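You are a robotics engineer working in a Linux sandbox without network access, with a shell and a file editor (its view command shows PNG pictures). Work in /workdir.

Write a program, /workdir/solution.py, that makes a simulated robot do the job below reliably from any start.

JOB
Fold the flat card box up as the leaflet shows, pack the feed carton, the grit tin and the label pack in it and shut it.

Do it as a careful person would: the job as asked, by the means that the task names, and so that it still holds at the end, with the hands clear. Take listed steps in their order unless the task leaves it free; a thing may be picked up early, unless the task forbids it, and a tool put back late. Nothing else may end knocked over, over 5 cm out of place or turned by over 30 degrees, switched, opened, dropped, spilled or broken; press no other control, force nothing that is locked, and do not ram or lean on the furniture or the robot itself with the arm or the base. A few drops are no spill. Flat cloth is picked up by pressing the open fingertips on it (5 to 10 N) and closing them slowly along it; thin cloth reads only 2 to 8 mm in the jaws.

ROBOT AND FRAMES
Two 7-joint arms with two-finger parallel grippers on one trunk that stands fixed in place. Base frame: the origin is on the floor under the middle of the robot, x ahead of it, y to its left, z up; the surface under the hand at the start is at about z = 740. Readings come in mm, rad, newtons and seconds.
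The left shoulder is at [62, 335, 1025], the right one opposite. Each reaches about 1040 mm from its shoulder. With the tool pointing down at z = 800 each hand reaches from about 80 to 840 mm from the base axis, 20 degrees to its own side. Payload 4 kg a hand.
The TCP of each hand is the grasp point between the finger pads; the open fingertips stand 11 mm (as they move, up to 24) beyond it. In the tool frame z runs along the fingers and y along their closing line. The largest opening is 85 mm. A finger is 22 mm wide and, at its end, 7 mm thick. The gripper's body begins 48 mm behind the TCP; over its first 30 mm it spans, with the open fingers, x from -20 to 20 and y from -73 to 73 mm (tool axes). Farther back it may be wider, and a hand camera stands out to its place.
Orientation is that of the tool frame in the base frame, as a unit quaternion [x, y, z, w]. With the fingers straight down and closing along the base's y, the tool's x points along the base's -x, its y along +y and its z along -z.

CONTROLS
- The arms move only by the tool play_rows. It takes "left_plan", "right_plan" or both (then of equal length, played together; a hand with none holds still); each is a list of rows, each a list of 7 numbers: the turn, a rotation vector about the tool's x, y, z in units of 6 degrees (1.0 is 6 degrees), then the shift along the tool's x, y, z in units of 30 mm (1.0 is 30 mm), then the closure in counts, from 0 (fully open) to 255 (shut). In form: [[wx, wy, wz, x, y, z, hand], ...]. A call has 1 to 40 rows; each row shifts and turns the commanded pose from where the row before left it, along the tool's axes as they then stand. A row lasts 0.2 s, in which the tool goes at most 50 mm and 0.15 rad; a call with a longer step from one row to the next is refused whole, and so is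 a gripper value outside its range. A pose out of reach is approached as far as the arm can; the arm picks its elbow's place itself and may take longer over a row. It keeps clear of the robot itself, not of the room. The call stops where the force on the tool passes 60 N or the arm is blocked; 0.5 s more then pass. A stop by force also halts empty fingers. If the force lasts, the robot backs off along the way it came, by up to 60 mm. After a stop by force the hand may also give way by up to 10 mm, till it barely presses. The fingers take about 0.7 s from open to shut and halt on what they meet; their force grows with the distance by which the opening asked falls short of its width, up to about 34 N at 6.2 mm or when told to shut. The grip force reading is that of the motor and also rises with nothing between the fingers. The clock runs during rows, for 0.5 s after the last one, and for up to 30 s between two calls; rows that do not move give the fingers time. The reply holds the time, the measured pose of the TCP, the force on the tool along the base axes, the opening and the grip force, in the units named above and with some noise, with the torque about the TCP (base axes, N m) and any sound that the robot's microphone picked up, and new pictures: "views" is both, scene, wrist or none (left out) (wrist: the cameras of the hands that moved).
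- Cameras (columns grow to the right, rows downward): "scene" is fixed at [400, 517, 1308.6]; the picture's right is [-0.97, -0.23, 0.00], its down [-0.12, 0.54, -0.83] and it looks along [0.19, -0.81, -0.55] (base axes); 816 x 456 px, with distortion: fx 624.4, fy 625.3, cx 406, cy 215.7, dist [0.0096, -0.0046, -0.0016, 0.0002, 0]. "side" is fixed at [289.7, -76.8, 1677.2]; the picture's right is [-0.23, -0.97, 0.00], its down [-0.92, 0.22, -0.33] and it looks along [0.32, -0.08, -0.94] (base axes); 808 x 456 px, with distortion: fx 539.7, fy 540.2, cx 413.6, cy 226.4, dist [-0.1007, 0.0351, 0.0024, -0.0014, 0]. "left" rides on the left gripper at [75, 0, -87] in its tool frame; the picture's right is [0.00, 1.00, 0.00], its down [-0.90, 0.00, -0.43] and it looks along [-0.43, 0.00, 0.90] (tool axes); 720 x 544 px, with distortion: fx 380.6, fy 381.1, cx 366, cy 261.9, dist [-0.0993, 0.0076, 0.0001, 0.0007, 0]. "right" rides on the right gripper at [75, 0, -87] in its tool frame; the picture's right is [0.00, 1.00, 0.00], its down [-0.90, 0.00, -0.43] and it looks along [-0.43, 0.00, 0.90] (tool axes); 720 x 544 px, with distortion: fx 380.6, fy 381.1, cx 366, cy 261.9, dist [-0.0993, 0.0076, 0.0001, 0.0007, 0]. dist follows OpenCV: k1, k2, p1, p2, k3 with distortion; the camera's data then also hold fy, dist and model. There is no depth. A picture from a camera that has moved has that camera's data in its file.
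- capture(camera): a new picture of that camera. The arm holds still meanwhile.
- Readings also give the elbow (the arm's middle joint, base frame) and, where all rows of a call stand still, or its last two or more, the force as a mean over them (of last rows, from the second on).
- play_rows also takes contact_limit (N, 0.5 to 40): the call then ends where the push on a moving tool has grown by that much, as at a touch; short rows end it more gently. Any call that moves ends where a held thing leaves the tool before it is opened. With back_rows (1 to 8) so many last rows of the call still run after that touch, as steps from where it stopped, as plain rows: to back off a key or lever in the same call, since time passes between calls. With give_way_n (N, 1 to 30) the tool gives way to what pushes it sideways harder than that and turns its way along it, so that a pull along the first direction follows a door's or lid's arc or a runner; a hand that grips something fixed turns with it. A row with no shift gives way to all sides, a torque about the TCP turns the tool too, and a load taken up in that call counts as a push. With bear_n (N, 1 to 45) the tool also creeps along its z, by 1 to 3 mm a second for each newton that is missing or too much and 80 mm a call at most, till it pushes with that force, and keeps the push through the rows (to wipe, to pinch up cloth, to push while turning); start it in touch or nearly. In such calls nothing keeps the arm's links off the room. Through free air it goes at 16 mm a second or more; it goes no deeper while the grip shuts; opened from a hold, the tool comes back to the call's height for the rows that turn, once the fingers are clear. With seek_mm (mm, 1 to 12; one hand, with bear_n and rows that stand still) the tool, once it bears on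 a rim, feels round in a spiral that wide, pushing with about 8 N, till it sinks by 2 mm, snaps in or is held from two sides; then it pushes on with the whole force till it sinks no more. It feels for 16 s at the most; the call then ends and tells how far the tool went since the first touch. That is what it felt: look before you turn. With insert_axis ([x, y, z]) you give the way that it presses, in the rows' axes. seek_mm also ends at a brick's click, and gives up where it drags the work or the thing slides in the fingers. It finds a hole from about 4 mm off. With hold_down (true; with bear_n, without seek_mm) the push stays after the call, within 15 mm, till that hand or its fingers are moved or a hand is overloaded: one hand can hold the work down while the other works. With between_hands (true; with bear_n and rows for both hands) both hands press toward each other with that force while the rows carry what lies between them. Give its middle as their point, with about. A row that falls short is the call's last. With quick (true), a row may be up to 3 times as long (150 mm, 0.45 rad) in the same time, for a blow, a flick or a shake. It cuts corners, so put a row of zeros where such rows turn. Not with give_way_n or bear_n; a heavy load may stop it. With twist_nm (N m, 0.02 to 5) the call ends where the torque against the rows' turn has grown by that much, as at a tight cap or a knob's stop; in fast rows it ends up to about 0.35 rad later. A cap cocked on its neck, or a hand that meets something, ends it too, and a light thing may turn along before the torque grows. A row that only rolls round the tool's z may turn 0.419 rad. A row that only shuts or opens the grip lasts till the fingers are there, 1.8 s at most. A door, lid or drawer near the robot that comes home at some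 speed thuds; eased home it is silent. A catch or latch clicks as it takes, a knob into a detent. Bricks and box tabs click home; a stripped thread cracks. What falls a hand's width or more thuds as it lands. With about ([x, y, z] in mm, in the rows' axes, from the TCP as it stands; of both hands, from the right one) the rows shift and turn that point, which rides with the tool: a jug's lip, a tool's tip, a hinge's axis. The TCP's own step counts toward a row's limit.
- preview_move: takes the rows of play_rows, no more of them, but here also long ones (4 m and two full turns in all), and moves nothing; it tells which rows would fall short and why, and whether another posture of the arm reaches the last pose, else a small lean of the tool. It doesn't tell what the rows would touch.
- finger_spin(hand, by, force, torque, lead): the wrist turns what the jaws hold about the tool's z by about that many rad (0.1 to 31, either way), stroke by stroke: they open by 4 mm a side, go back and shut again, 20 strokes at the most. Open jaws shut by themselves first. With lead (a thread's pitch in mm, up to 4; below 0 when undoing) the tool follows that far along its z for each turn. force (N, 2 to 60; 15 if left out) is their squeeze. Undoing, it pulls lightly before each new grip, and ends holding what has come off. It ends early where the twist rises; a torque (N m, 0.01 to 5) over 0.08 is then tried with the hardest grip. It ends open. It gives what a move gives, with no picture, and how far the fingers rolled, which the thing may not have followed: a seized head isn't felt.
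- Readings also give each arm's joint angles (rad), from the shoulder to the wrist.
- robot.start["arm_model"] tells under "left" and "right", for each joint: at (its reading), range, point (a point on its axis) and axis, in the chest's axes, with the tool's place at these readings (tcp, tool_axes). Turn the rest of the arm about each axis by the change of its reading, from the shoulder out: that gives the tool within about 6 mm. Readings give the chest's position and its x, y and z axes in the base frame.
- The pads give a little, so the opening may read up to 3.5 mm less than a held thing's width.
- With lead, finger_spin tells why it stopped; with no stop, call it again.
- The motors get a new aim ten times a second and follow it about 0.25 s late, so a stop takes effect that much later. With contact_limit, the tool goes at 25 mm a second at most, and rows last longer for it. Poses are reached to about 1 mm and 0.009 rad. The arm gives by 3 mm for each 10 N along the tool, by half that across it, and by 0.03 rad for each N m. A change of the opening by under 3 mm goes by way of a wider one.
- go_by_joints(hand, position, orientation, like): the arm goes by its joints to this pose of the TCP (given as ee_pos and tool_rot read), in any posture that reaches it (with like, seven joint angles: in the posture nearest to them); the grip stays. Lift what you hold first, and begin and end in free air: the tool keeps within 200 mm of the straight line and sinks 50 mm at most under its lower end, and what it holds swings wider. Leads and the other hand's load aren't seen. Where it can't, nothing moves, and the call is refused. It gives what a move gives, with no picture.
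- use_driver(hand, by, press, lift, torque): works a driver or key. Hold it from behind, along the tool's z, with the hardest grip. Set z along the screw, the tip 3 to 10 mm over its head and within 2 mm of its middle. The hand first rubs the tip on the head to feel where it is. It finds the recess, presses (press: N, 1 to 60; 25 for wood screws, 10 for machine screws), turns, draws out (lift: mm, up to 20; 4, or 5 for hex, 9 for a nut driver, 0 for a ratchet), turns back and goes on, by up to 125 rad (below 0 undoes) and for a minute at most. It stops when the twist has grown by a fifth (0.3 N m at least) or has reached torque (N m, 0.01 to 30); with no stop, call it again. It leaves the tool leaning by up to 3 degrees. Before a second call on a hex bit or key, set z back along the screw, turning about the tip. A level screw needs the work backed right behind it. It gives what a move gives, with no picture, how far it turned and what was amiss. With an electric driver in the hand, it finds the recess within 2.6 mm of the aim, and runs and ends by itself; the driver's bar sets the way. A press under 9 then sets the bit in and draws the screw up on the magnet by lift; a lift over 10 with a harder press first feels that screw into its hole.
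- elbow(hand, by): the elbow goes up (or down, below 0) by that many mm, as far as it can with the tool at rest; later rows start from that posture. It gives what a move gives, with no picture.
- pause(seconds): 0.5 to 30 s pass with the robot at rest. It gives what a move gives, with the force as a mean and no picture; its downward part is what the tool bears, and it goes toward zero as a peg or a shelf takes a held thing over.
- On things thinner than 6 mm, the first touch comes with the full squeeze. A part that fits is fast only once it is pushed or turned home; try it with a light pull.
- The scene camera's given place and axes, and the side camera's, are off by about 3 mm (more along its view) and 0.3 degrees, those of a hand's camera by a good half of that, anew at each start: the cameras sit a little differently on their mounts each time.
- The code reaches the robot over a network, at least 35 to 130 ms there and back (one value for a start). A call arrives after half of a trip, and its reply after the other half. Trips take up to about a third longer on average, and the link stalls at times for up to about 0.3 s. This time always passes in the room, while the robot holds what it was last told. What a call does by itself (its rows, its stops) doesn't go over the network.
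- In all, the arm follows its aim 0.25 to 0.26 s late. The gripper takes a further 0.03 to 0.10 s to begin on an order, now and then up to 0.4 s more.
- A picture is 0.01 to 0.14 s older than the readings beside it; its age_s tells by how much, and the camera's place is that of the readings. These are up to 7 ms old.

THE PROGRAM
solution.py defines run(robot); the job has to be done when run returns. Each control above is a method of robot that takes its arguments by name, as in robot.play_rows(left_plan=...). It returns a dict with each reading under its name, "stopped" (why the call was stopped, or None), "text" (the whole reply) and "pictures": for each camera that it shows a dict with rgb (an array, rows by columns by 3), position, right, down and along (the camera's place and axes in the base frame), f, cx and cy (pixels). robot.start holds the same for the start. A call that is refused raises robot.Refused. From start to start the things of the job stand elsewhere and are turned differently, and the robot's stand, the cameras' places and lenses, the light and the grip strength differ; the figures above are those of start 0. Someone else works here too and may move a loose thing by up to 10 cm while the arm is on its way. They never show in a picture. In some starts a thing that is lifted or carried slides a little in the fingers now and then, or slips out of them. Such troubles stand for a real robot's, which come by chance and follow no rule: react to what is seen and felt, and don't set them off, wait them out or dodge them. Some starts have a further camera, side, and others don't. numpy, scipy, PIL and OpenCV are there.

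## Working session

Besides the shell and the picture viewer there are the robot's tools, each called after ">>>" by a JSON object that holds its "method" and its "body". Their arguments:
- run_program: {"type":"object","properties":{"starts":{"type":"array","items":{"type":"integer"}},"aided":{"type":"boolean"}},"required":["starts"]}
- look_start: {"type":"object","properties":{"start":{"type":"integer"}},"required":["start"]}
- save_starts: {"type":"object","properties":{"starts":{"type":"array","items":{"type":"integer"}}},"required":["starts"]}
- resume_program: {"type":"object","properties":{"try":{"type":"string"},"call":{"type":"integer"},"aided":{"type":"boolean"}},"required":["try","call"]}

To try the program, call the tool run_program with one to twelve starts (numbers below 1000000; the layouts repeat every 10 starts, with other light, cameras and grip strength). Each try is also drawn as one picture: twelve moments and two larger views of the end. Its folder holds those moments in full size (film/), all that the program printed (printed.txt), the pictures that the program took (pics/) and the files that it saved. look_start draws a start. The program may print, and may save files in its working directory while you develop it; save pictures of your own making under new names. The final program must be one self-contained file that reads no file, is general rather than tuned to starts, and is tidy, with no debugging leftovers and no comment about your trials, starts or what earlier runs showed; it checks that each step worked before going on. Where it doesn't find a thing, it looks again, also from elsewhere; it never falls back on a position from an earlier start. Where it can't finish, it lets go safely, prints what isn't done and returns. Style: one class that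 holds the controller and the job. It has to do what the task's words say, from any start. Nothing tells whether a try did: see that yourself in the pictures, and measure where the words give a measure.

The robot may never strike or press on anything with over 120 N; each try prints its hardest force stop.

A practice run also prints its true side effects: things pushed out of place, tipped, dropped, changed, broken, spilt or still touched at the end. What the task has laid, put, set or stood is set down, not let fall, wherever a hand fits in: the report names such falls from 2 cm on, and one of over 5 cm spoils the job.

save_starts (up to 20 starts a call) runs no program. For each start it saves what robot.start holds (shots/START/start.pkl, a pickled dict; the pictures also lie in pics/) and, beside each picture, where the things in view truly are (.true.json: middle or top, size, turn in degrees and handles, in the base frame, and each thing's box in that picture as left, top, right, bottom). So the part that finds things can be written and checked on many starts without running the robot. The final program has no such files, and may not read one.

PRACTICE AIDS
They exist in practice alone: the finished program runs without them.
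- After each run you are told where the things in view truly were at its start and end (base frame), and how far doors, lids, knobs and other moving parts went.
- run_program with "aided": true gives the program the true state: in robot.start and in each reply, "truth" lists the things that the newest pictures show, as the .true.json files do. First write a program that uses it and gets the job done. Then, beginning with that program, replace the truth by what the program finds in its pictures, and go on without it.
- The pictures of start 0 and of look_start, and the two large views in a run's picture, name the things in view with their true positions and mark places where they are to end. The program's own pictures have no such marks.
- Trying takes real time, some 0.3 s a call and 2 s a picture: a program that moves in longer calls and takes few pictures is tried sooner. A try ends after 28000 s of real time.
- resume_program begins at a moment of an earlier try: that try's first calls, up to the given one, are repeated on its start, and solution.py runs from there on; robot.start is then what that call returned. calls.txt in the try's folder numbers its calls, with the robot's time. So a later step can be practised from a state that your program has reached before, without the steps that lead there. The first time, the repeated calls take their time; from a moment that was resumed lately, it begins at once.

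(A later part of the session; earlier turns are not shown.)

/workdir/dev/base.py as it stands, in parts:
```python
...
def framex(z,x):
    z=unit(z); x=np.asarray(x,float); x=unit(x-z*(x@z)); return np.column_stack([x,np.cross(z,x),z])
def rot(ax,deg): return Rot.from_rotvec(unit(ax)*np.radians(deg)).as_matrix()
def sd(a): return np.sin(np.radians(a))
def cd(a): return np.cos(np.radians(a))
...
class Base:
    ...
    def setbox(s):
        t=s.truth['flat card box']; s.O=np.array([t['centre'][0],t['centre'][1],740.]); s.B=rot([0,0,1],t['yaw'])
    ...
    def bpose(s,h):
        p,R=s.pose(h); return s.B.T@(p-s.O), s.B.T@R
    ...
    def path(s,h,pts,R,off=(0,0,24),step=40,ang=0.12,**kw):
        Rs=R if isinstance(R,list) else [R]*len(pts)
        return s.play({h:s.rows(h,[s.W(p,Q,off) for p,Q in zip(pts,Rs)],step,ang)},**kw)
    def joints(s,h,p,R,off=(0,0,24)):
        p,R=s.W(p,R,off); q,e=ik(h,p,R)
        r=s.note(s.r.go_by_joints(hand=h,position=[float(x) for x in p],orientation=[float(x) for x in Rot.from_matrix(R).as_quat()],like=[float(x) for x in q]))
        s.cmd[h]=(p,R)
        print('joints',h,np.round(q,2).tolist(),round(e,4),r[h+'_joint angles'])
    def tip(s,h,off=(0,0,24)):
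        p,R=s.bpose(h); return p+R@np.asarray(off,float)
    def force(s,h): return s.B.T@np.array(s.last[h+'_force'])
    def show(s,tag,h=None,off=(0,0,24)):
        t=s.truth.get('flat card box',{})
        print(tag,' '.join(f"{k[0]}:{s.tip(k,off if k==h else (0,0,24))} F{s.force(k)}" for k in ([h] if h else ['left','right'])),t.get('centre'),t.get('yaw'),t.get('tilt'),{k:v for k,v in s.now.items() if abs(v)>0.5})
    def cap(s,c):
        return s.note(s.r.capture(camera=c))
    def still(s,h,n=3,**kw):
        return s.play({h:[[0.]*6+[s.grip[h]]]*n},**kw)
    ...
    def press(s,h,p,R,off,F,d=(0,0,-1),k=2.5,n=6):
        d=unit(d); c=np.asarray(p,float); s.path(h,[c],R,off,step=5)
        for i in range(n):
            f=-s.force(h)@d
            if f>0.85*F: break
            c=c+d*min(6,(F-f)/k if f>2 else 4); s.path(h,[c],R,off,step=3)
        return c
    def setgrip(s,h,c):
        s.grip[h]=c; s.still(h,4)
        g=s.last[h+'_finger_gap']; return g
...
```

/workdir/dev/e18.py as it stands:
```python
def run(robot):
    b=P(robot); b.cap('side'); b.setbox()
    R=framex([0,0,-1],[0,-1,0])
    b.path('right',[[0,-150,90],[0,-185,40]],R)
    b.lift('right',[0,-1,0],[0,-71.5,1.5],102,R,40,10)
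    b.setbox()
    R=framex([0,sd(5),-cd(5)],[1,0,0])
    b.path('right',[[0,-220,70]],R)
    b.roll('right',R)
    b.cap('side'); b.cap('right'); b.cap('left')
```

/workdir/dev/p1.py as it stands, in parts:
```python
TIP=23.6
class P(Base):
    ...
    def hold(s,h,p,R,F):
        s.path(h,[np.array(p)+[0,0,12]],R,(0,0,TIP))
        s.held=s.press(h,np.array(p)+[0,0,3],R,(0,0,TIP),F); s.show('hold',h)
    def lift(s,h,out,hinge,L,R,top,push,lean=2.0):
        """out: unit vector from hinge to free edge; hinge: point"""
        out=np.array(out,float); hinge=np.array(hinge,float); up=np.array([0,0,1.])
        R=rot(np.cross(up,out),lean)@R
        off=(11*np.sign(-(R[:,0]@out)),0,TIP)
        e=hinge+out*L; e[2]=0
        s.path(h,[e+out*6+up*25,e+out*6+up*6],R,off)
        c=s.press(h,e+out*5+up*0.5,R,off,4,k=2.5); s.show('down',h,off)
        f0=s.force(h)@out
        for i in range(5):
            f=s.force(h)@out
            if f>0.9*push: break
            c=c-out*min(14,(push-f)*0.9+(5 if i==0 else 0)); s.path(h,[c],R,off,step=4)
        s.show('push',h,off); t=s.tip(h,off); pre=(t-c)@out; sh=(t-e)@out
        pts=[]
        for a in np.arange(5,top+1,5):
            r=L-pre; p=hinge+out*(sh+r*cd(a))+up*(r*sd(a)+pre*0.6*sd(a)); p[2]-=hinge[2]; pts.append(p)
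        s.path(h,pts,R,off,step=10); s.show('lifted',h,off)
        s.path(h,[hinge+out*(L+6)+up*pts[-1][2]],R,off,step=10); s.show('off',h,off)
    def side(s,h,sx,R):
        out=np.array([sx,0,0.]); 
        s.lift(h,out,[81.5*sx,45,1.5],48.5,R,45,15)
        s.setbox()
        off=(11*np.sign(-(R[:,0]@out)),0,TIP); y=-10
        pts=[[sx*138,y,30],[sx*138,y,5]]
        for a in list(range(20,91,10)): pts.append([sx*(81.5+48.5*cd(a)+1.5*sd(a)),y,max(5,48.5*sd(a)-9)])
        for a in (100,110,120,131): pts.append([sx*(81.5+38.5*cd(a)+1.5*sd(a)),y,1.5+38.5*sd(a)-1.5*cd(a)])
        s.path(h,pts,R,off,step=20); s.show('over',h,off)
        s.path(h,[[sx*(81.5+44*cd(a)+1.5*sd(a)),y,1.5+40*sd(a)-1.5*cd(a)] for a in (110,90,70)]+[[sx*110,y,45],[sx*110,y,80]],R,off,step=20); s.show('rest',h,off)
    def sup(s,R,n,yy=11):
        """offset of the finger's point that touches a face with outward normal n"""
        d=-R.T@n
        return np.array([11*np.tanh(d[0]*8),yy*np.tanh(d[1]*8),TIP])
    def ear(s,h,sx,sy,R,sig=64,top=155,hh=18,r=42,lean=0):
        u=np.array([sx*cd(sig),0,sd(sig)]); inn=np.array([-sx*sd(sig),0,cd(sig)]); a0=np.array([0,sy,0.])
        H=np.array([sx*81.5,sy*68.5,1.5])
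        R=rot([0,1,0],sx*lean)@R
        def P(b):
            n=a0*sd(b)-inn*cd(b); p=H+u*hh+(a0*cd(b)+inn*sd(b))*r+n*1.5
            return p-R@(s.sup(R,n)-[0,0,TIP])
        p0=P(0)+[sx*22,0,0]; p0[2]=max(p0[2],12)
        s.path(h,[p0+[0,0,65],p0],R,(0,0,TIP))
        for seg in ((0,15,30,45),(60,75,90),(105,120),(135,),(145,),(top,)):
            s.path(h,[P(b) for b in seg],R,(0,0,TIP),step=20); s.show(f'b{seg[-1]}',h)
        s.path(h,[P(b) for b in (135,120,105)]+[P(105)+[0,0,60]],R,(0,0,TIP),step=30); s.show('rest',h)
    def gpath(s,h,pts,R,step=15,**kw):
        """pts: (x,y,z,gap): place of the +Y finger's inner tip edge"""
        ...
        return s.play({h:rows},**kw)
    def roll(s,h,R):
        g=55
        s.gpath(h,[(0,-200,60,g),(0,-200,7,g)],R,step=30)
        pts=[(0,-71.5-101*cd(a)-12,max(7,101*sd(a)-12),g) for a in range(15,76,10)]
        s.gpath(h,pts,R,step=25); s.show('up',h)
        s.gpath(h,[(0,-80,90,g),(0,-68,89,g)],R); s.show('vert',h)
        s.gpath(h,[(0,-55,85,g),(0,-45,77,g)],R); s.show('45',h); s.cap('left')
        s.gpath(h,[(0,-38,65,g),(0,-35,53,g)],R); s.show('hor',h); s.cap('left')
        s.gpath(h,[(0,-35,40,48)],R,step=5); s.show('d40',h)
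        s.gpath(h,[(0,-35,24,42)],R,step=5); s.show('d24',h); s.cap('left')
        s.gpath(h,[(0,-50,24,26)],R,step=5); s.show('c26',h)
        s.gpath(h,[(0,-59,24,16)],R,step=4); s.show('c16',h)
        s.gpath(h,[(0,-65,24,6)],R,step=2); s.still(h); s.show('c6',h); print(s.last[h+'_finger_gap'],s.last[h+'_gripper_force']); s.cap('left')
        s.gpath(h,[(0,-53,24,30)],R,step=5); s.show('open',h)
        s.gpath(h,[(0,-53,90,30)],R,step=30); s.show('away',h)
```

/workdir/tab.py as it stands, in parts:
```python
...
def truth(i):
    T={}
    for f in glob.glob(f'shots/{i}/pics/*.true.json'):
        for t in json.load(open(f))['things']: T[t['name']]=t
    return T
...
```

>>> {"method": "resume_program", "body": {"try": "019_start1", "call": 44, "aided": true}}

```text
start 1: the program ran to its end; ended at 114 s after 30 calls; force stops 0; side effects: kit box is still touched; picture: runs/020_start1/film.png
truly, at the start (base frame, mm): flat card box middle [533.0, -49.0, 741.0], turned 9.0 degrees; feed carton middle [764.0, 108.0, 749.0], turned 61.0 degrees; flat card box inside top [533.0, -47.0, 743.0], turned 9.0 degrees; grit tin middle [709.0, 216.0, 749.0], turned 13.0 degrees; label pack middle [724.0, -26.0, 749.0], turned -91.0 degrees; flat card box front wall middle [549.0, -144.0, 741.0], turned to -0.0 degrees (shut 90.0, open 0.0); flat card box wall top middle [553.0, -171.0, 741.0], turned to -0.0 degrees (shut 90.0, open 0.0); flat card box inner wall middle [557.0, -199.0, 741.0], turned to 0.0 degrees (shut 90.0, open 0.0); flat card box left front ear middle [444.0, -162.0, 741.0], turned to -0.0 degrees (shut 90.0, open 0.0); flat card box left side middle [428.0, -66.0, 741.0], turned to -0.0 degrees (shut 90.0, open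 0.0); flat card box right front ear middle [653.0, -128.0, 741.0], turned to -0.0 degrees (shut 90.0, open 0.0); flat card box right side middle [638.0, -32.0, 741.0], turned to -0.0 degrees (shut 90.0, open 0.0); flat card box back wall middle [518.0, 46.0, 741.0], turned to -0.0 degrees (shut 90.0, open 0.0); flat card box left back ear middle [413.0, 29.0, 741.0], turned to 0.0 degrees (shut 90.0, open 0.0); flat card box lid flap middle [490.0, 221.0, 741.0], turned to 0.0 degrees (shut 90.0, open 0.0); flat card box right back ear middle [623.0, 63.0, 741.0], turned to 0.0 degrees (shut 90.0, open 0.0)
truly, at the end (base frame, mm): flat card box middle [537.0, -52.0, 741.0], turned 9.0 degrees; feed carton middle [764.0, 108.0, 749.0], turned 61.0 degrees; flat card box inside top [537.0, -50.0, 743.0], turned 9.0 degrees; grit tin middle [709.0, 216.0, 749.0], turned 13.0 degrees; label pack middle [749.0, -96.0, 749.0], turned -95.0 degrees; flat card box back wall middle [522.0, 43.0, 742.0], turned to 0.5 degrees (shut 90.0, open 0.0); flat card box left back ear middle [429.0, 28.0, 762.0], turned to -0.0 degrees (shut 90.0, open 0.0); flat card box left front ear middle [480.0, -137.0, 777.0], turned to 76.1 degrees (shut 90.0, open 0.0); flat card box right back ear middle [615.0, 58.0, 762.0], turned to 0.2 degrees (shut 90.0, open 0.0); flat card box right front ear middle [619.0, -116.0, 777.0], turned to 73.8 degrees (shut 90.0, open 0.0); flat card box left side middle [444.0, -66.0, 762.0], turned to 58.6 degrees (shut 90.0, open 0.0); flat card box front wall middle [552.0, -147.0, 742.0], turned to 0.6 degrees (shut 90.0, open 0.0); flat card box right side middle [631.0, -37.0, 762.0], turned to 57.4 degrees (shut 90.0, open 0.0); flat card box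 wall top middle [556.0, -174.0, 742.0], turned to 0.4 degrees (shut 90.0, open 0.0); flat card box lid middle [508.0, 133.0, 742.0], turned to -0.5 degrees (shut 90.0, open 0.0); flat card box inner wall middle [561.0, -201.0, 742.0], turned to -1.6 degrees (shut 90.0, open 0.0)
truly, parts that move: flat card box front wall turns from 90 (shut) to 0 (open) degrees: -0 at the start, -0 to 0.6 on the way, 0.6 at the end; flat card box wall top turns from 90 (shut) to 0 (open) degrees: -0 at the start, -0 to 0.4 on the way, 0.4 at the end; flat card box inner wall turns from 90 (shut) to 0 (open) degrees: 0 at the start, -1.6 to 0 on the way, -1.6 at the end; flat card box left front ear turns from 90 (shut) to 0 (open) degrees: -0 at the start, -0 to 150.4 on the way, 76.1 at the end; flat card box left side turns from 90 (shut) to 0 (open) degrees: -0 at the start, -0 to 70 on the way, 58.6 at the end; flat card box right front ear turns from 90 (shut) to 0 (open) degrees: -0 at the start, -0 to 147 on the way, 73.8 at the end; flat card box right side turns from 90 (shut) to 0 (open) degrees: -0 at the start, -0 to 68 on the way, 57.4 at the end; flat card box back wall turns from 90 (shut) to 0 (open) degrees: -0 at the start, -0 to 0.5 on the way, 0.5 at the end
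.6, 'left side': 58.6, 'right side': 57.4, 'left front ear': 76.2, 'right front ear': 73.8}
off r:[  -0.6 -179.9   65.1] F[0.1 0.7 0.9] [537.0, -51.0, 741.0] 9.0 0 {'inner wall': -1.6, 'left side': 58.6, 'right side': 57.4, 'front wall': 0.6, 'left front ear': 76.2, 'right front ear': 73.8}
up r:[  -0.5 -138.3   78. ] F[-0.9 -0.1 -0.7] [537.0, -51.0, 741.0] 9.0 0 {'inner wall': -1.6, 'front wall': 0.6, 'left side': 58.6, 'right side': 57.4, 'left front ear': 76.2, 'right front ear': 73.8}
vert r:[ -1.  -95.3  81.2] F[ 0.  -0.4 -1.2] [537.0, -52.0, 741.0] 9.0 0 {'left front ear': 76.2, 'right front ear': 73.8, 'front wall': 0.6, 'left side': 58.6, 'right side': 57.4, 'inner wall': -1.6}
45 r:[ -0.7 -72.7  70.1] F[ 0.3  0.8 -0.4] [537.0, -52.0, 741.0] 9.0 0 {'left front ear': 76.2, 'right front ear': 73.8, 'front wall': 0.6, 'left side': 58.6, 'right side': 57.4, 'inner wall': -1.6}
hor r:[ -1.3 -63.2  46.4] F[ 0.2 -0.8 -0.7] [537.0, -52.0, 741.0] 9.0 0 {'front wall': 0.6, 'left front ear': 76.2, 'right front ear': 73.8, 'inner wall': -1.6, 'left side': 58.6, 'right side': 57.4}
d40 r:[ -0.7 -59.6  34.5] F[0.5 0.2 0.5] [537.0, -52.0, 741.0] 9.0 0 {'front wall': 0.6, 'left front ear': 76.2, 'right front ear': 73.8, 'inner wall': -1.6, 'left side': 58.6, 'right side': 57.4}
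d24 r:[ -0.5 -56.8  19.5] F[ 0.6 -0.2 -0.2] [537.0, -52.0, 741.0] 9.0 0 {'front wall': 0.6, 'left front ear': 76.1, 'right front ear': 73.8, 'inner wall': -1.6, 'left side': 58.6, 'right side': 57.4}
c26 r:[ -1.  -63.3  22.7] F[ 0.1 -0.  -0.6] [537.0, -52.0, 741.0] 9.0 0 {'front wall': 0.6, 'left front ear': 76.1, 'right front ear': 73.8, 'inner wall': -1.6, 'left side': 58.6, 'right side': 57.4}
c16 r:[ -0.7 -67.4  23.2] F[-0.2  0.   0.4] [537.0, -52.0, 741.0] 9.0 0 {'front wall': 0.6, 'left front ear': 76.1, 'right front ear': 73.8, 'inner wall': -1.6, 'left side': 58.6, 'right side': 57.4}
c6 r:[ -0.8 -68.7  23.8] F[-1.1 -0.3 -0.1] [537.0, -52.0, 741.0] 9.0 0 {'front wall': 0.6, 'left front ear': 76.1, 'right front ear': 73.8, 'inner wall': -1.6, 'left side': 58.6, 'right side': 57.4}
6.5 0.0
open r:[ -0.3 -69.2  22.2] F[-0.  -0.2 -0.2] [537.0, -52.0, 741.0] 9.0 0 {'front wall': 0.6, 'left front ear': 76.1, 'right front ear': 73.8, 'inner wall': -1.6, 'left side': 58.6, 'right side': 57.4}
away r:[ -1.3 -67.6  86.5] F[-0.   1.   0.2] [537.0, -52.0, 741.0] 9.0 0 {'left front ear': 76.1, 'right front ear': 73.8, 'left side': 58.6, 'front wall': 0.6, 'right side': 57.4, 'inner wall': -1.6}
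```

```bash
cd /workdir; head -4 runs/020_start1/printed.txt | cut -c1-130; python3 - <<'EOF'
import re
s=open('dev/base.py').read()
a=s.index("    def show("); b=s.index("    def cap(")
s=s[:a]+'''    def show(s,tag,h=None,off=(0,0,23.6)):
        t=s.truth.get('flat card box',{}); seen=getattr(s,'shown',{})
        ch={''.join(w[0] for w in k.split())+('f' if 'flap' in k else ''):v for k,v in s.now.items() if abs(v-seen.get(k,0))>0.7}
        seen.update({k:v for k,v in s.now.items() if abs(v-seen.get(k,0))>0.7}); s.shown=seen
        c=(s.B.T@(np.array(t['centre'])-s.O)).round().astype(int).tolist() if t else ''
        print(tag,' '.join(f"{k[0]}:{s.tip(k,off if k==h else (0,0,23.6))} F{s.force(k)}" for k in ([h] if h else ['left','right'])),c,t.get('yaw'),t.get('tilt') or '',' '.join(f'{k}={v}' for k,v in sorted(ch.items())))
'''+s[b:]
open('dev/base.py','w').write(s)
EOF
```

```text
down r:[  -0.7 -180.     0.9] F[-2.3 -1.6  6.4] [537.0, -52.0, 741.0] 9.0 0 {'left side': 58.6, 'right side': 57.4, 'left front ea
push r:[   0.6 -174.8    0.7] F[ -0.2 -10.    5.6] [537.0, -52.0, 741.0] 9.0 0 {'left side': 58.6, 'right side': 57.4, 'right fron
lifted r:[  -1.1 -145.4   62.4] F[ 0.2 -0.3 -0.9] [537.0, -51.0, 741.0] 9.0 0 {'inner wall': -1.6, 'front wall': 0.6, 'left side':
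off r:[  -0.6 -179.9   65.1] F[0.1 0.7 0.9] [537.0, -51.0, 741.0] 9.0 0 {'inner wall': -1.6, 'left side': 58.6, 'right side': 57.4
```

```bash
cd /workdir; cat > dev/e19.py <<'EOF'
def run(robot):
    s=P(robot); s.cap('side'); s.setbox(); h='right'; s.show('')
    R0=framex([0,0,-1],[0,-1,0])
    out=np.array([0,-1.,0]); up=np.array([0,0,1.]); hinge=np.array([0,-71.5,1.5]); L=102
    s.path('right',[[0,-150,90],[0,-185,40]],R0)
    for lean,push in ((2,10),(0.5,14)):
        R=rot(np.cross(up,out),lean)@R0
        off=(11*np.sign(-(R[:,0]@out)),0,TIP)
        e=hinge+out*L; e[2]=0
        s.path(h,[e+out*6+up*25,e+out*6+up*6],R,off)
        c=s.press(h,e+out*5+up*0.5,R,off,4,k=2.5); s.show('down',h,off)
        for i in range(5):
            f=s.force(h)@out
            if f>0.9*push: break
            c=c-out*min(14,(push-f)*0.9+(5 if i==0 else 0)); s.path(h,[c],R,off,step=4)
        s.show('push',h,off); print(np.degrees(Rot.from_matrix(s.bpose(h)[1]@R.T).as_rotvec()))
        for z in (1,2,3,5,8,12,16):
            s.path(h,[[c[0],c[1]+z*z/204,z]],R,off); s.show(f'z{z}',h,off)
            if s.force(h)@out<3: break
        s.cap('right')
        s.path(h,[e+out*6+up*25],R,off)
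EOF
cat dev/base.py dev/p1.py dev/e19.py > solution.py
```

```text
(no output)
```

>>> {"method": "resume_program", "body": {"try": "019_start1", "call": 44, "aided": true}}

```text
start 1: the program ran to its end; ended at 107 s after 30 calls; force stops 0; side effects: kit box is still touched; picture: runs/021_start1/film.png
truly, at the start (base frame, mm): flat card box middle [533.0, -49.0, 741.0], turned 9.0 degrees; feed carton middle [764.0, 108.0, 749.0], turned 61.0 degrees; flat card box inside top [533.0, -47.0, 743.0], turned 9.0 degrees; grit tin middle [709.0, 216.0, 749.0], turned 13.0 degrees; label pack middle [724.0, -26.0, 749.0], turned -91.0 degrees; flat card box front wall middle [549.0, -144.0, 741.0], turned to -0.0 degrees (shut 90.0, open 0.0); flat card box wall top middle [553.0, -171.0, 741.0], turned to -0.0 degrees (shut 90.0, open 0.0); flat card box inner wall middle [557.0, -199.0, 741.0], turned to 0.0 degrees (shut 90.0, open 0.0); flat card box left front ear middle [444.0, -162.0, 741.0], turned to -0.0 degrees (shut 90.0, open 0.0); flat card box left side middle [428.0, -66.0, 741.0], turned to -0.0 degrees (shut 90.0, open 0.0); flat card box right front ear middle [653.0, -128.0, 741.0], turned to -0.0 degrees (shut 90.0, open 0.0); flat card box right side middle [638.0, -32.0, 741.0], turned to -0.0 degrees (shut 90.0, open 0.0); flat card box back wall middle [518.0, 46.0, 741.0], turned to -0.0 degrees (shut 90.0, open 0.0); flat card box left back ear middle [413.0, 29.0, 741.0], turned to 0.0 degrees (shut 90.0, open 0.0); flat card box lid flap middle [490.0, 221.0, 741.0], turned to 0.0 degrees (shut 90.0, open 0.0); flat card box right back ear middle [623.0, 63.0, 741.0], turned to 0.0 degrees (shut 90.0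, open 0.0)
truly, at the end (base frame, mm): flat card box middle [536.0, -50.0, 741.0], turned 9.0 degrees; feed carton middle [764.0, 108.0, 749.0], turned 61.0 degrees; flat card box inside top [536.0, -48.0, 743.0], turned 9.0 degrees; grit tin middle [709.0, 216.0, 749.0], turned 13.0 degrees; label pack middle [749.0, -96.0, 749.0], turned -95.0 degrees; flat card box back wall middle [522.0, 45.0, 742.0], turned to 0.4 degrees (shut 90.0, open 0.0); flat card box inner wall middle [559.0, -200.0, 742.0], turned to 0.5 degrees (shut 90.0, open 0.0); flat card box wall top middle [555.0, -173.0, 742.0], turned to 0.3 degrees (shut 90.0, open 0.0); flat card box left back ear middle [429.0, 30.0, 762.0], turned to -0.0 degrees (shut 90.0, open 0.0); flat card box right back ear middle [615.0, 59.0, 762.0], turned to 0.2 degrees (shut 90.0, open 0.0); flat card box front wall middle [551.0, -145.0, 741.0], turned to -0.1 degrees (shut 90.0, open 0.0); flat card box left side middle [443.0, -64.0, 762.0], turned to 58.6 degrees (shut 90.0, open 0.0); flat card box right side middle [630.0, -36.0, 762.0], turned to 57.4 degrees (shut 90.0, open 0.0); flat card box lid middle [508.0, 135.0, 742.0], turned to -0.4 degrees (shut 90.0, open 0.0); flat card box right front ear middle [618.0, -115.0, 777.0], turned to 73.9 degrees (shut 90.0, open 0.0); flat card box left front ear middle [478.0, -135.0, 777.0], turned to 76.2 degrees (shut 90.0, open 0.0)
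truly, parts that move: flat card box front wall turns from 90 (shut) to 0 (open) degrees: -0 at the start, -0.1 to 4 on the way, -0.1 at the end; flat card box wall top turns from 90 (shut) to 0 (open) degrees: -0 at the start, -0 to 6.6 on the way, 0.3 at the end; flat card box inner wall turns from 90 (shut) to 0 (open) degrees: 0 at the start, 0 to 6.3 on the way, 0.5 at the end; flat card box left front ear turns from 90 (shut) to 0 (open) degrees: -0 at the start, -0 to 76.6 on the way, 76.2 at the end; flat card box left side turns from 90 (shut) to 0 (open) degrees: -0 at the start, -0 to 58.6 on the way, 58.6 at the end; flat card box right front ear turns from 90 (shut) to 0 (open) degrees: -0 at the start, -0 to 73.9 on the way, 73.9 at the end; flat card box right side turns from 90 (shut) to 0 (open) degrees: -0 at the start, -0 to 57.4 on the way, 57.4 at the end; flat card box back wall turns from 90 (shut) to 0 (open) degrees: -0 at the start, -0 to 0.4 on the way, 0.4 at the end
 l:[-0.7 44.3  5.1] F[ 0.6  1.7 33.3] r:[-42.3 -68.6  97.4] F[-0.9 -0.8 -0.4] [0, 0, 1] 9.0  lfe=76.4 ls=58.6 rfe=73.9 rs=57.4
down r:[  -0.6 -180.     0.9] F[-1.6 -1.2  6.4] [0, -1, 1] 9.0  
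push r:[  -0.2 -174.8    0.7] F[ 0.1 -9.7  4.4] [0, -1, 1] 9.0  
[-0.9  0.1 -0.6]
z1 r:[  -0.1 -174.7    0.7] F[  0.9 -10.5   2.6] [0, 0, 1] 9.0  
z2 r:[  -0.2 -174.7    0.7] F[ 1.1 -9.5  0.7] [0, 0, 1] 9.0  
z3 r:[  -0.6 -174.4    1.8] F[ 0.7 -9.9 -1.5] [0, 0, 1] 9.0  
z5 r:[  -0.7 -174.4    3.3] F[ 0.5 -9.3  0.2] [0, 0, 1] 9.0  fw=1.5
z8 r:[  -0.5 -174.4    6.6] F[  0.6 -10.    0.6] [0, 0, 1] 9.0  fw=2.6 wt=1.0
z12 r:[  -0.7 -173.6   11.1] F[ 0.9 -9.8  0.4] [0, 0, 1] 9.0  fw=3.4 iw=2.2 wt=2.6
z16 r:[  -0.7 -173.1   14.7] F[ 0.6 -9.1  1.5] [0, 0, 1] 9.0  iw=3.8 wt=4.3
down r:[  -0.8 -179.     0.3] F[-2.4 -0.8  8.7] [0, 0, 1] 9.0  fw=-0.1 iw=0.8 wt=0.6
push r:[   0.7 -174.5    0.1] F[ -1.1 -15.2   8.5] [0, 0, 1] 9.0  
[-0.8 -0.3 -0.7]
z1 r:[   0.4 -174.2    0.2] F[  1.8 -15.1   0.6] [0, 0, 1] 9.0  
z2 r:[   0.1 -174.2    0.3] F[  0.7 -14.7   0.2] [0, 0, 1] 9.0  
z3 r:[  -0.2 -173.6    1.3] F[  1.5 -14.3  -0.2] [0, 0, 1] 9.0  
z5 r:[  -0.2 -173.5    3.9] F[  2.7 -13.8   0.1] [0, 1, 1] 9.0  fw=2.0
z8 r:[  -0.5 -173.3    7.4] F[  2.  -14.    0.2] [-1, 1, 1] 9.0  fw=2.8 wt=1.9
z12 r:[  -0.5 -172.6   10.6] F[ -0.3 -13.5   0.5] [-1, 1, 1] 9.0  iw=3.5 wt=3.9
z16 r:[  -0.7 -171.4   15.4] F[ -1.4 -12.6   2.2] [-1, 1, 1] 9.0  iw=6.3 wt=6.6
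```

```bash
cd /workdir; python3 - <<'EOF'
s=open('dev/p1.py').read()
s=s.replace("for a in np.arange(5,top+1,5):","for a in [0,1,2,3.5,5,7,9,12]+list(np.arange(15,top+1,4)):")
s=s.replace("pts=[(0,-71.5-101*cd(a)-12,max(7,101*sd(a)-12),g) for a in range(15,76,10)]","pts=[(0,-71.5-95*cd(a)-12,max(5,101*sd(a)-16),g) for a in range(5,76,10)]").replace("(0,-200,7,g)","(0,-200,4,g)")
open('dev/p1.py','w').write(s)
EOF
sed -i 's/\[0,-71.5,1.5\],102,R,40,10/[0,-123.5,1.5],50,R,63,15,lean=1.5/' dev/e18.py; cat dev/base.py dev/p1.py dev/e18.py > solution.py
```

```text
(no output)
```

>>> {"method": "resume_program", "body": {"try": "019_start1", "call": 44, "aided": true}}

```text
start 1: the program ran to its end; ended at 120 s after 31 calls; force stops 0; side effects: kit box is still touched; picture: runs/022_start1/film.png
truly, at the start (base frame, mm): flat card box middle [533.0, -49.0, 741.0], turned 9.0 degrees; feed carton middle [764.0, 108.0, 749.0], turned 61.0 degrees; flat card box inside top [533.0, -47.0, 743.0], turned 9.0 degrees; grit tin middle [709.0, 216.0, 749.0], turned 13.0 degrees; label pack middle [724.0, -26.0, 749.0], turned -91.0 degrees; flat card box front wall middle [549.0, -144.0, 741.0], turned to -0.0 degrees (shut 90.0, open 0.0); flat card box wall top middle [553.0, -171.0, 741.0], turned to -0.0 degrees (shut 90.0, open 0.0); flat card box inner wall middle [557.0, -199.0, 741.0], turned to 0.0 degrees (shut 90.0, open 0.0); flat card box left front ear middle [444.0, -162.0, 741.0], turned to -0.0 degrees (shut 90.0, open 0.0); flat card box left side middle [428.0, -66.0, 741.0], turned to -0.0 degrees (shut 90.0, open 0.0); flat card box right front ear middle [653.0, -128.0, 741.0], turned to -0.0 degrees (shut 90.0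, open 0.0); flat card box right side middle [638.0, -32.0, 741.0], turned to -0.0 degrees (shut 90.0, open 0.0); flat card box back wall middle [518.0, 46.0, 741.0], turned to -0.0 degrees (shut 90.0, open 0.0); flat card box left back ear middle [413.0, 29.0, 741.0], turned to 0.0 degrees (shut 90.0, open 0.0); flat card box lid flap middle [490.0, 221.0, 741.0], turned to 0.0 degrees (shut 90.0, open 0.0); flat card box right back ear middle [623.0, 63.0, 741.0], turned to 0.0 degrees (shut 90.0, open 0.0)
truly, at the end (base frame, mm): flat card box middle [537.0, -51.0, 741.0], turned 9.0 degrees; feed carton middle [764.0, 108.0, 749.0], turned 61.0 degrees; flat card box inside top [537.0, -49.0, 743.0], turned 9.0 degrees; grit tin middle [709.0, 216.0, 749.0], turned 13.0 degrees; label pack middle [749.0, -96.0, 749.0], turned -95.0 degrees; flat card box back wall middle [522.0, 44.0, 742.0], turned to 0.5 degrees (shut 90.0, open 0.0); flat card box left back ear middle [429.0, 29.0, 762.0], turned to -0.0 degrees (shut 90.0, open 0.0); flat card box right back ear middle [615.0, 59.0, 762.0], turned to 0.2 degrees (shut 90.0, open 0.0); flat card box left front ear middle [480.0, -136.0, 777.0], turned to 76.1 degrees (shut 90.0, open 0.0); flat card box right front ear middle [619.0, -115.0, 777.0], turned to 73.8 degrees (shut 90.0, open 0.0); flat card box left side middle [444.0, -66.0, 762.0], turned to 58.6 degrees (shut 90.0, open 0.0); flat card box right side middle [631.0, -36.0, 762.0], turned to 57.4 degrees (shut 90.0, open 0.0); flat card box front wall middle [552.0, -146.0, 742.0], turned to -0.1 degrees (shut 90.0, open 0.0); flat card box wall top middle [556.0, -173.0, 742.0], turned to 1.3 degrees (shut 90.0, open 0.0); flat card box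 lid middle [508.0, 134.0, 742.0], turned to -0.5 degrees (shut 90.0, open 0.0); flat card box inner wall middle [561.0, -199.0, 749.0], turned to 17.0 degrees (shut 90.0, open 0.0)
truly, parts that move: flat card box front wall turns from 90 (shut) to 0 (open) degrees: -0 at the start, -0.1 to 7.9 on the way, -0.1 at the end; flat card box wall top turns from 90 (shut) to 0 (open) degrees: -0 at the start, -0 to 15.7 on the way, 1.3 at the end; flat card box inner wall turns from 90 (shut) to 0 (open) degrees: 0 at the start, 0 to 43.2 on the way, 17 at the end; flat card box left front ear turns from 90 (shut) to 0 (open) degrees: -0 at the start, -0 to 76.6 on the way, 76.1 at the end; flat card box left side turns from 90 (shut) to 0 (open) degrees: -0 at the start, -0 to 58.6 on the way, 58.6 at the end; flat card box right front ear turns from 90 (shut) to 0 (open) degrees: -0 at the start, -0 to 73.9 on the way, 73.8 at the end; flat card box right side turns from 90 (shut) to 0 (open) degrees: -0 at the start, -0 to 57.4 on the way, 57.4 at the end; flat card box back wall turns from 90 (shut) to 0 (open) degrees: -0 at the start, -0 to 0.5 on the way, 0.5 at the end
down r:[  -0.9 -180.3    0.7] F[-1.6 -1.3  4.7] [0, -1, 1] 9.0  lfe=76.2 ls=58.6 rfe=73.9 rs=57.4
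push r:[  -0.2 -174.5    0.4] F[  0.5 -15.6   4.1] [0, 0, 1] 9.0  
lifted r:[  -0.7 -145.2   39.6] F[-0.1 -3.   2.5] [0, 1, 1] 9.0  fw=7.9 iw=43.2 wt=15.7
off r:[  -0.3 -180.    39.9] F[-0.1  0.3  0. ] [0, 1, 1] 9.0  fw=0.1 iw=17.9 wt=2.4
up r:[  -0.8 -137.4   73. ] F[ 0.4 -0.5 -0.4] [0, -1, 1] 9.0  iw=17.0 wt=1.3
vert r:[ -0.3 -95.7  82. ] F[ 0.7 -0.5  0. ] [0, -1, 1] 9.0  
45 r:[ -0.7 -73.   70.2] F[-0.1  0.1 -0.2] [0, -1, 1] 9.0  
hor r:[ -1.8 -63.   46.7] F[-0.2 -0.6  0.3] [0, -1, 1] 9.0  
d40 r:[ -1.2 -60.1  35.9] F[ 0.6 -0.2 -0.2] [0, -1, 1] 9.0  
d24 r:[ -1.  -56.2  20.1] F[ 0.1 -0.  -0.6] [0, -1, 1] 9.0  
c26 r:[ -0.9 -62.9  22.7] F[-0.3 -0.1  0.1] [0, -1, 1] 9.0  
c16 r:[ -1.1 -67.6  23.5] F[0.3 0.2 0.3] [0, -1, 1] 9.0  
c6 r:[ -0.8 -68.2  23.8] F[-1.  -0.1  0.2] [0, -1, 1] 9.0  
6.7 0.1
open r:[ -0.7 -68.4  22.1] F[-0.4  0.7  0.2] [0, -1, 1] 9.0  
away r:[ -0.2 -69.3  89.6] F[ 0.4 -0.2  1. ] [0, -1, 1] 9.0
```

```bash
cd /workdir; head -8 runs/022_start1/calls.txt | tail -1; sed -n 52,58p runs/022_start1/calls.txt; python3 - <<'EOF'
s=open('dev/p1.py').read()
a=s.index("    def roll(")
s=s[:a]+'''    def front(s,h,R):
        off=(-11,0,TIP)
        s.path(h,[[0,-182,30],[0,-182,3],[0,-170,3]],R,off,step=15)
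        for seg in ((15,20,25),(30,35,40),(50,60),(70,80),(90,),(100,)):
            s.path(h,[[0,-71.5-93*cd(a),max(3,93*sd(a)-16)] for a in seg],R,off,step=8); s.show(f'a{seg[-1]}',h,off)
        s.path(h,[[0,-90,75],[0,-140,60],[0,-190,70]],R,off,step=15); s.show('rest',h,off)
    def roll(s,h,R):
        g=55
        s.gpath(h,[(0,-170,62,g),(0,-125,66,g),(0,-100,78,g)],R,step=15); s.show('up',h)
        s.gpath(h,[(0,-80,85,g),(0,-68,86,g)],R); s.show('vert',h)
        s.gpath(h,[(0,-55,83,g),(0,-45,77,g)],R); s.show('45',h); s.cap('left')
        s.gpath(h,[(0,-38,65,g),(0,-35,53,g)],R); s.show('hor',h); s.cap('left')
        s.gpath(h,[(0,-35,40,48)],R,step=5); s.show('d40',h)
        s.gpath(h,[(0,-35,24,42)],R,step=5); s.show('d24',h); s.cap('left')
        s.gpath(h,[(0,-50,24,26)],R,step=5); s.show('c26',h)
        s.gpath(h,[(0,-59,24,16)],R,step=4); s.show('c16',h)
        s.gpath(h,[(0,-65,24,6)],R,step=2); s.still(h); s.show('c6',h); print(s.last[h+'_finger_gap'],s.last[h+'_gripper_force']); s.cap('left')
        s.gpath(h,[(0,-53,24,30)],R,step=5); s.show('open',h)
        s.gpath(h,[(0,-53,90,30)],R,step=30); s.show('away',h)
'''
open('dev/p1.py','w').write(s)
EOF
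cat > dev/e20.py <<'EOF'
def run(robot):
    b=P(robot); b.cap('side'); b.setbox(); b.show('')
    R=framex([0,0,-1],[0,-1,0])
    b.front('right',R)
    b.setbox()
    R=framex([0,sd(5),-cd(5)],[1,0,0])
    b.path('right',[[0,-220,70]],R)
    b.roll('right',R)
    b.cap('side'); b.cap('right'); b.cap('left')
EOF
cat dev/base.py dev/p1.py dev/e20.py > solution.py; sed -n 44,56p runs/022_start1/calls.txt
```

```text
8 17.6 s play_rows
52 90.0 s play_rows
53 94.8 s play_rows
54 96.9 s play_rows
55 100.4 s play_rows
56 101.6 s play_rows
57 103.8 s play_rows
58 105.1 s play_rows
44 80.2 s play_rows
45 80.3 s capture
46 84.3 s play_rows
47 85.3 s play_rows
48 86.3 s play_rows
49 87.1 s play_rows
50 87.8 s play_rows
51 89.2 s play_rows
52 90.0 s play_rows
53 94.8 s play_rows
54 96.9 s play_rows
55 100.4 s play_rows
56 101.6 s play_rows
```

>>> {"method": "resume_program", "body": {"try": "022_start1", "call": 54, "aided": true}}

```text
start 1: the program ran to its end; ended at 132 s after 29 calls; force stops 0; side effects: kit box is still touched; kit box inner is still touched; picture: runs/023_start1/film.png
truly, at the start (base frame, mm): flat card box middle [533.0, -49.0, 741.0], turned 9.0 degrees; feed carton middle [764.0, 108.0, 749.0], turned 61.0 degrees; flat card box inside top [533.0, -47.0, 743.0], turned 9.0 degrees; grit tin middle [709.0, 216.0, 749.0], turned 13.0 degrees; label pack middle [724.0, -26.0, 749.0], turned -91.0 degrees; flat card box front wall middle [549.0, -144.0, 741.0], turned to -0.0 degrees (shut 90.0, open 0.0); flat card box wall top middle [553.0, -171.0, 741.0], turned to -0.0 degrees (shut 90.0, open 0.0); flat card box inner wall middle [557.0, -199.0, 741.0], turned to 0.0 degrees (shut 90.0, open 0.0); flat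 card box left front ear middle [444.0, -162.0, 741.0], turned to -0.0 degrees (shut 90.0, open 0.0); flat card box left side middle [428.0, -66.0, 741.0], turned to -0.0 degrees (shut 90.0, open 0.0); flat card box right front ear middle [653.0, -128.0, 741.0], turned to -0.0 degrees (shut 90.0, open 0.0); flat card box right side middle [638.0, -32.0, 741.0], turned to -0.0 degrees (shut 90.0, open 0.0); flat card box back wall middle [518.0, 46.0, 741.0], turned to -0.0 degrees (shut 90.0, open 0.0); flat card box left back ear middle [413.0, 29.0, 741.0], turned to 0.0 degrees (shut 90.0, open 0.0); flat card box lid flap middle [490.0, 221.0, 741.0], turned to 0.0 degrees (shut 90.0, open 0.0); flat card box right back ear middle [623.0, 63.0, 741.0], turned to 0.0 degrees (shut 90.0, open 0.0)
truly, at the end (base frame, mm): flat card box middle [537.0, -50.0, 741.0], turned 9.0 degrees; feed carton middle [764.0, 108.0, 749.0], turned 61.0 degrees; flat card box inside top [537.0, -49.0, 743.0], turned 9.0 degrees; grit tin middle [709.0, 216.0, 749.0], turned 13.0 degrees; label pack middle [749.0, -96.0, 749.0], turned -95.0 degrees; flat card box inner wall middle [545.0, -103.0, 811.0], turned to 51.0 degrees (shut 90.0, open 0.0); flat card box wall top middle [548.0, -123.0, 794.0], turned to 7.4 degrees (shut 90.0, open 0.0); flat card box back wall middle [522.0, 45.0, 742.0], turned to 0.3 degrees (shut 90.0, open 0.0); flat card box front wall middle [548.0, -122.0, 766.0], turned to 87.3 degrees (shut 90.0, open 0.0); flat card box right front ear middle [613.0, -103.0, 777.0], turned to 97.6 degrees (shut 90.0, open 0.0); flat card box left front ear middle [481.0, -125.0, 777.0], turned to 97.4 degrees (shut 90.0, open 0.0); flat card box right back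 ear middle [614.0, 59.0, 763.0], turned to 0.2 degrees (shut 90.0, open 0.0); flat card box left back ear middle [430.0, 30.0, 763.0], turned to -0.0 degrees (shut 90.0, open 0.0); flat card box right side middle [629.0, -36.0, 763.0], turned to 62.5 degrees (shut 90.0, open 0.0); flat card box left side middle [445.0, -65.0, 763.0], turned to 62.9 degrees (shut 90.0, open 0.0); flat card box lid middle [508.0, 135.0, 742.0], turned to -0.4 degrees (shut 90.0, open 0.0)
truly, parts that move: flat card box front wall turns from 90 (shut) to 0 (open) degrees: -0 at the start, -0.2 to 103.8 on the way, 87.3 at the end; flat card box wall top turns from 90 (shut) to 0 (open) degrees: -0 at the start, -0 to 15.5 on the way, 7.4 at the end; flat card box inner wall turns from 90 (shut) to 0 (open) degrees: 0 at the start, 0 to 70.4 on the way, 51 at the end; flat card box left front ear turns from 90 (shut) to 0 (open) degrees: -0 at the start, -0 to 137.6 on the way, 97.4 at the end; flat card box left side turns from 90 (shut) to 0 (open) degrees: -0 at the start, -0 to 67.1 on the way, 62.9 at the end; flat card box right front ear turns from 90 (shut) to 0 (open) degrees: -0 at the start, -0 to 137.6 on the way, 97.6 at the end; flat card box right side turns from 90 (shut) to 0 (open) degrees: -0 at the start, -0 to 66.9 on the way, 62.5 at the end; flat card box back wall turns from 90 (shut) to 0 (open) degrees: -0 at the start, -0 to 0.4 on the way, 0.3 at the end
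 l:[-0.6 44.3  5.1] F[-0.1  4.  34.5] r:[  -0.9 -191.7   40.3] F[-0.8 -0.8 -0.1] [0, 0, 1] 9.0  iw=22.6 lfe=76.2 ls=58.6 rfe=73.9 rs=57.4 wt=1.8
a25 r:[  -0.1 -158.8   22.8] F[ 0.2 -2.6  0. ] [0, 0, 1] 9.0  fw=4.6 iw=37.3 wt=8.0
a40 r:[  -0.9 -143.1   42.4] F[ 0.2 -1.5  0.4] [0, 0, 1] 9.0  fw=14.9 iw=43.3 wt=11.4
a60 r:[  -0.4 -119.2   64.4] F[-1.3 -2.6  0.5] [0, 0, 1] 9.0  fw=32.8 iw=45.3 wt=12.2
a80 r:[ -0.  -89.1  77.1] F[ 0.4 -2.2  1.9] [0, 0, 1] 9.0  fw=56.3 iw=47.3 wt=13.2
a90 r:[ -0.2 -72.3  78.6] F[ 2.  -1.3  2.5] [0, 0, 1] 9.0  fw=68.5 iw=48.2 lfe=79.8 rfe=80.3
a100 r:[ -0.4 -54.5  77.1] F[-0.1 -1.6  4. ] [0, 0, 1] 9.0  fw=83.1 iw=46.2 lfe=94.2 rfe=94.9 wt=12.4
rest r:[  -0.4 -190.9   68.9] F[-0.4  0.3 -0.1] [0, -1, 1] 9.0  fw=39.0 iw=23.9 lfe=76.2 rfe=73.9 wt=2.9
up r:[  -0.8 -126.7   71.6] F[ 0.2 -0.6  0.2] [0, 0, 1] 9.0  fw=67.5 iw=28.2 rfe=76.1 wt=4.7
vert r:[ -1.4 -95.1  77.9] F[-1.1 -1.  -0.6] [0, 0, 1] 9.0  fw=84.7 iw=30.6 lfe=89.8 rfe=90.2 wt=6.0
45 r:[ -0.9 -71.7  70.9] F[ 0.3 -1.   1.8] [0, 0, 1] 9.0  fw=98.5 iw=33.8 lfe=111.4 ls=59.9 rfe=111.7 rs=58.8 wt=7.0
hor r:[ -0.9 -58.   54.4] F[-1.1  1.3 13.4] [0, 0, 1] 9.0  fw=103.8 iw=50.2 lfe=133.9 ls=65.4 rfe=134.0 rs=65.3 wt=14.5
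d40 r:[  0.6 -47.1  48.6] F[-3.2  9.5 21.1] [0, 0, 1] 9.0  iw=54.0 lfe=137.6 ls=67.1 rfe=137.6 rs=66.9 wt=15.5
d24 r:[  0.5 -55.1  26.6] F[-2.6 -1.4 13.1] [0, 0, 1] 9.0  fw=92.1 iw=60.9 lfe=115.9 ls=63.1 rfe=116.2 rs=62.6 wt=11.6
c26 r:[  0.7 -58.8  27.9] F[-0.3  2.5 11.1] [0, 0, 1] 9.0  fw=87.4 iw=65.4 lfe=110.4 ls=62.4 rfe=110.7 rs=61.9
c16 r:[  0.7 -62.   29.5] F[-2.5  3.4 12.1] [0, 0, 1] 9.0  fw=83.5 iw=68.4 lfe=105.5 rfe=105.9 wt=10.0
c6 r:[  0.6 -63.   29.7] F[-0.7  3.3 11.3] [0, 0, 1] 9.0  fw=82.4 iw=69.9 lfe=104.7 rfe=105.0
43.1 11.7
open r:[  0.8 -63.3  29.5] F[-3.3  2.9 14.9] [0, 0, 1] 9.0  
   ! stopped in row 3 (right hand): the held thing left the tool; the commanded pose is now the measured one
away r:[  0.8 -69.5  57.4] F[-0.6 -1.1  3.7] [0, 1, 1] 9.0  fw=85.3 iw=51.1 lfe=94.2 rfe=94.4 wt=7.4
```

```bash
cd /workdir; python3 - <<'EOF'
s=open('dev/p1.py').read()
a=s.index("    def front(")
s=s[:a]+'''    def crease(s,h,out,hinge,L,R,top,dwell=3,tag=''):
        out=np.array(out,float); hinge=np.array(hinge,float); up=np.array([0,0,1.])
        off=(11*np.sign(-(R[:,0]@out)),0,TIP); r=L-10
        def P(a):
            if a<=90: p=hinge+out*(L*cd(a)+1.5*sd(a)); p[2]=max(3,hinge[2]+L*sd(a)-10.5)
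            else: p=hinge+out*(r*cd(a)+1.5*sd(a))+up*(r*sd(a)-1.5*cd(a))
            return p
        s.path(h,[P(0)+out*8+up*25,P(0)+out*8]+[P(a) for a in list(range(20,top,10))+[top]],R,off,step=20); s.still(h,dwell); s.show('over'+tag,h,off)
        s.path(h,[P(a) for a in range(top,49,-5)],R,off,step=20); s.show('rest',h,off)
        s.path(h,[P(45)+out*8,P(45)+out*8+up*45],R,off,step=20); s.show('rest',h,off)
    def front(s,h,R):
        off=(-11,0,TIP)
        for seg in ((50,60,70),(80,90)):
            s.path(h,[[0,-71.5-55*cd(a)-1.5*sd(a),max(3,55*sd(a)-16)] for a in seg],R,off,step=8); s.show(f'a{seg[-1]}',h,off)
        s.path(h,[[0,-71.5-55*cd(a)-1.5*sd(a),max(3,55*sd(a)-16)] for a in (80,70,60,50,40,30)]+[[0,-140,30],[0,-140,60]],R,off,step=15); s.show('rest',h,off)
    def roll(s,h,R):
        g=62
        s.gpath(h,[(0,-140,66,g),(0,-105,66,g)],R,step=15); s.show('up',h)
        s.gpath(h,[(0,-85,68,g),(0,-70,66,g)],R); s.show('a',h)
        s.gpath(h,[(0,-60,60,g),(0,-52,53,g)],R); s.show('hor',h); s.cap('left')
        s.gpath(h,[(0,-48,42,56)],R,step=5); s.show('d42',h)
        s.gpath(h,[(0,-36,38,40)],R,step=5); s.show('fwd',h); s.cap('left')
        s.gpath(h,[(0,-36,22,38)],R,step=5); s.show('d22',h); s.cap('left')
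        s.gpath(h,[(0,-48,22,26)],R,step=5); s.show('c26',h)
        s.gpath(h,[(0,-58,22,16)],R,step=4); s.show('c16',h)
        s.gpath(h,[(0,-65,22,6)],R,step=2); s.still(h); s.show('c6',h); print(s.last[h+'_finger_gap'],s.last[h+'_gripper_force']); s.cap('left')
        s.gpath(h,[(0,-53,22,30)],R,step=5); s.show('open',h)
        s.gpath(h,[(0,-53,90,30)],R,step=30); s.show('away',h)
'''
a=s.index("    def side("); b=s.index("    def sup(")
s=s[:a]+'''    def side(s,h,sx,R):
        s.lift(h,[sx,0,0],[81.5*sx,45,1.5],48.5,R,45,15); s.setbox()
        s.crease(h,[sx,0,0],[81.5*sx,-10,1.5],48.5,R,132)
'''+s[b:]
s=s.replace("for seg in ((0,15,30,45),(60,75,90),(105,120),(135,),(145,),(top,)):","for seg in ([0,15,30,45,60,75,90],list(range(105,top,15))+[top]):").replace("[P(b) for b in (135,120,105)]+[P(105)+[0,0,60]]","[P(b) for b in range(top,59,-10)]+[P(55)+[0,0,60]]")
open('dev/p1.py','w').write(s)
EOF
cat > dev/e21.py <<'EOF'
def run(robot):
    b=P(robot); b.setbox()
    b.setgrip('right',255); b.setgrip('left',255)
    RL=framex([0,-sd(45),-cd(45)],[1,0,0])
    b.joints('left',[0,45,120],RL)
    b.hold('left',[0,45,4],RL,38)
    R=framex([0,sd(10),-cd(10)],[1,0,0])
    b.joints('right',[-150,0,100],R)
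    b.setbox()
    b.side('right',-1,R)
    b.path('right',[[-100,-60,90],[150,-60,90]],R); b.setbox()
    b.side('right',1,R); b.setbox()
    b.ear('right',1,-1,R,sig=70,top=128,lean=15)
    b.ear('right',-1,-1,R,sig=70,top=128,lean=15)
    R=framex([0,0,-1],[0,-1,0])
    b.path('right',[[0,-150,90],[0,-185,40]],R); b.setbox()
    b.lift('right',[0,-1,0],[0,-123.5,1.5],50,R,55,15,lean=1.5); b.setbox()
    b.crease('right',[0,-1,0],[0,-126,3],47,R,145)
    b.lift('right',[0,-1,0],[0,-71.5,1.5],57,R,40,14,lean=1.5); b.setbox()
EOF
cat dev/base.py dev/p1.py dev/e21.py > solution.py
```

```text
(no output)
```

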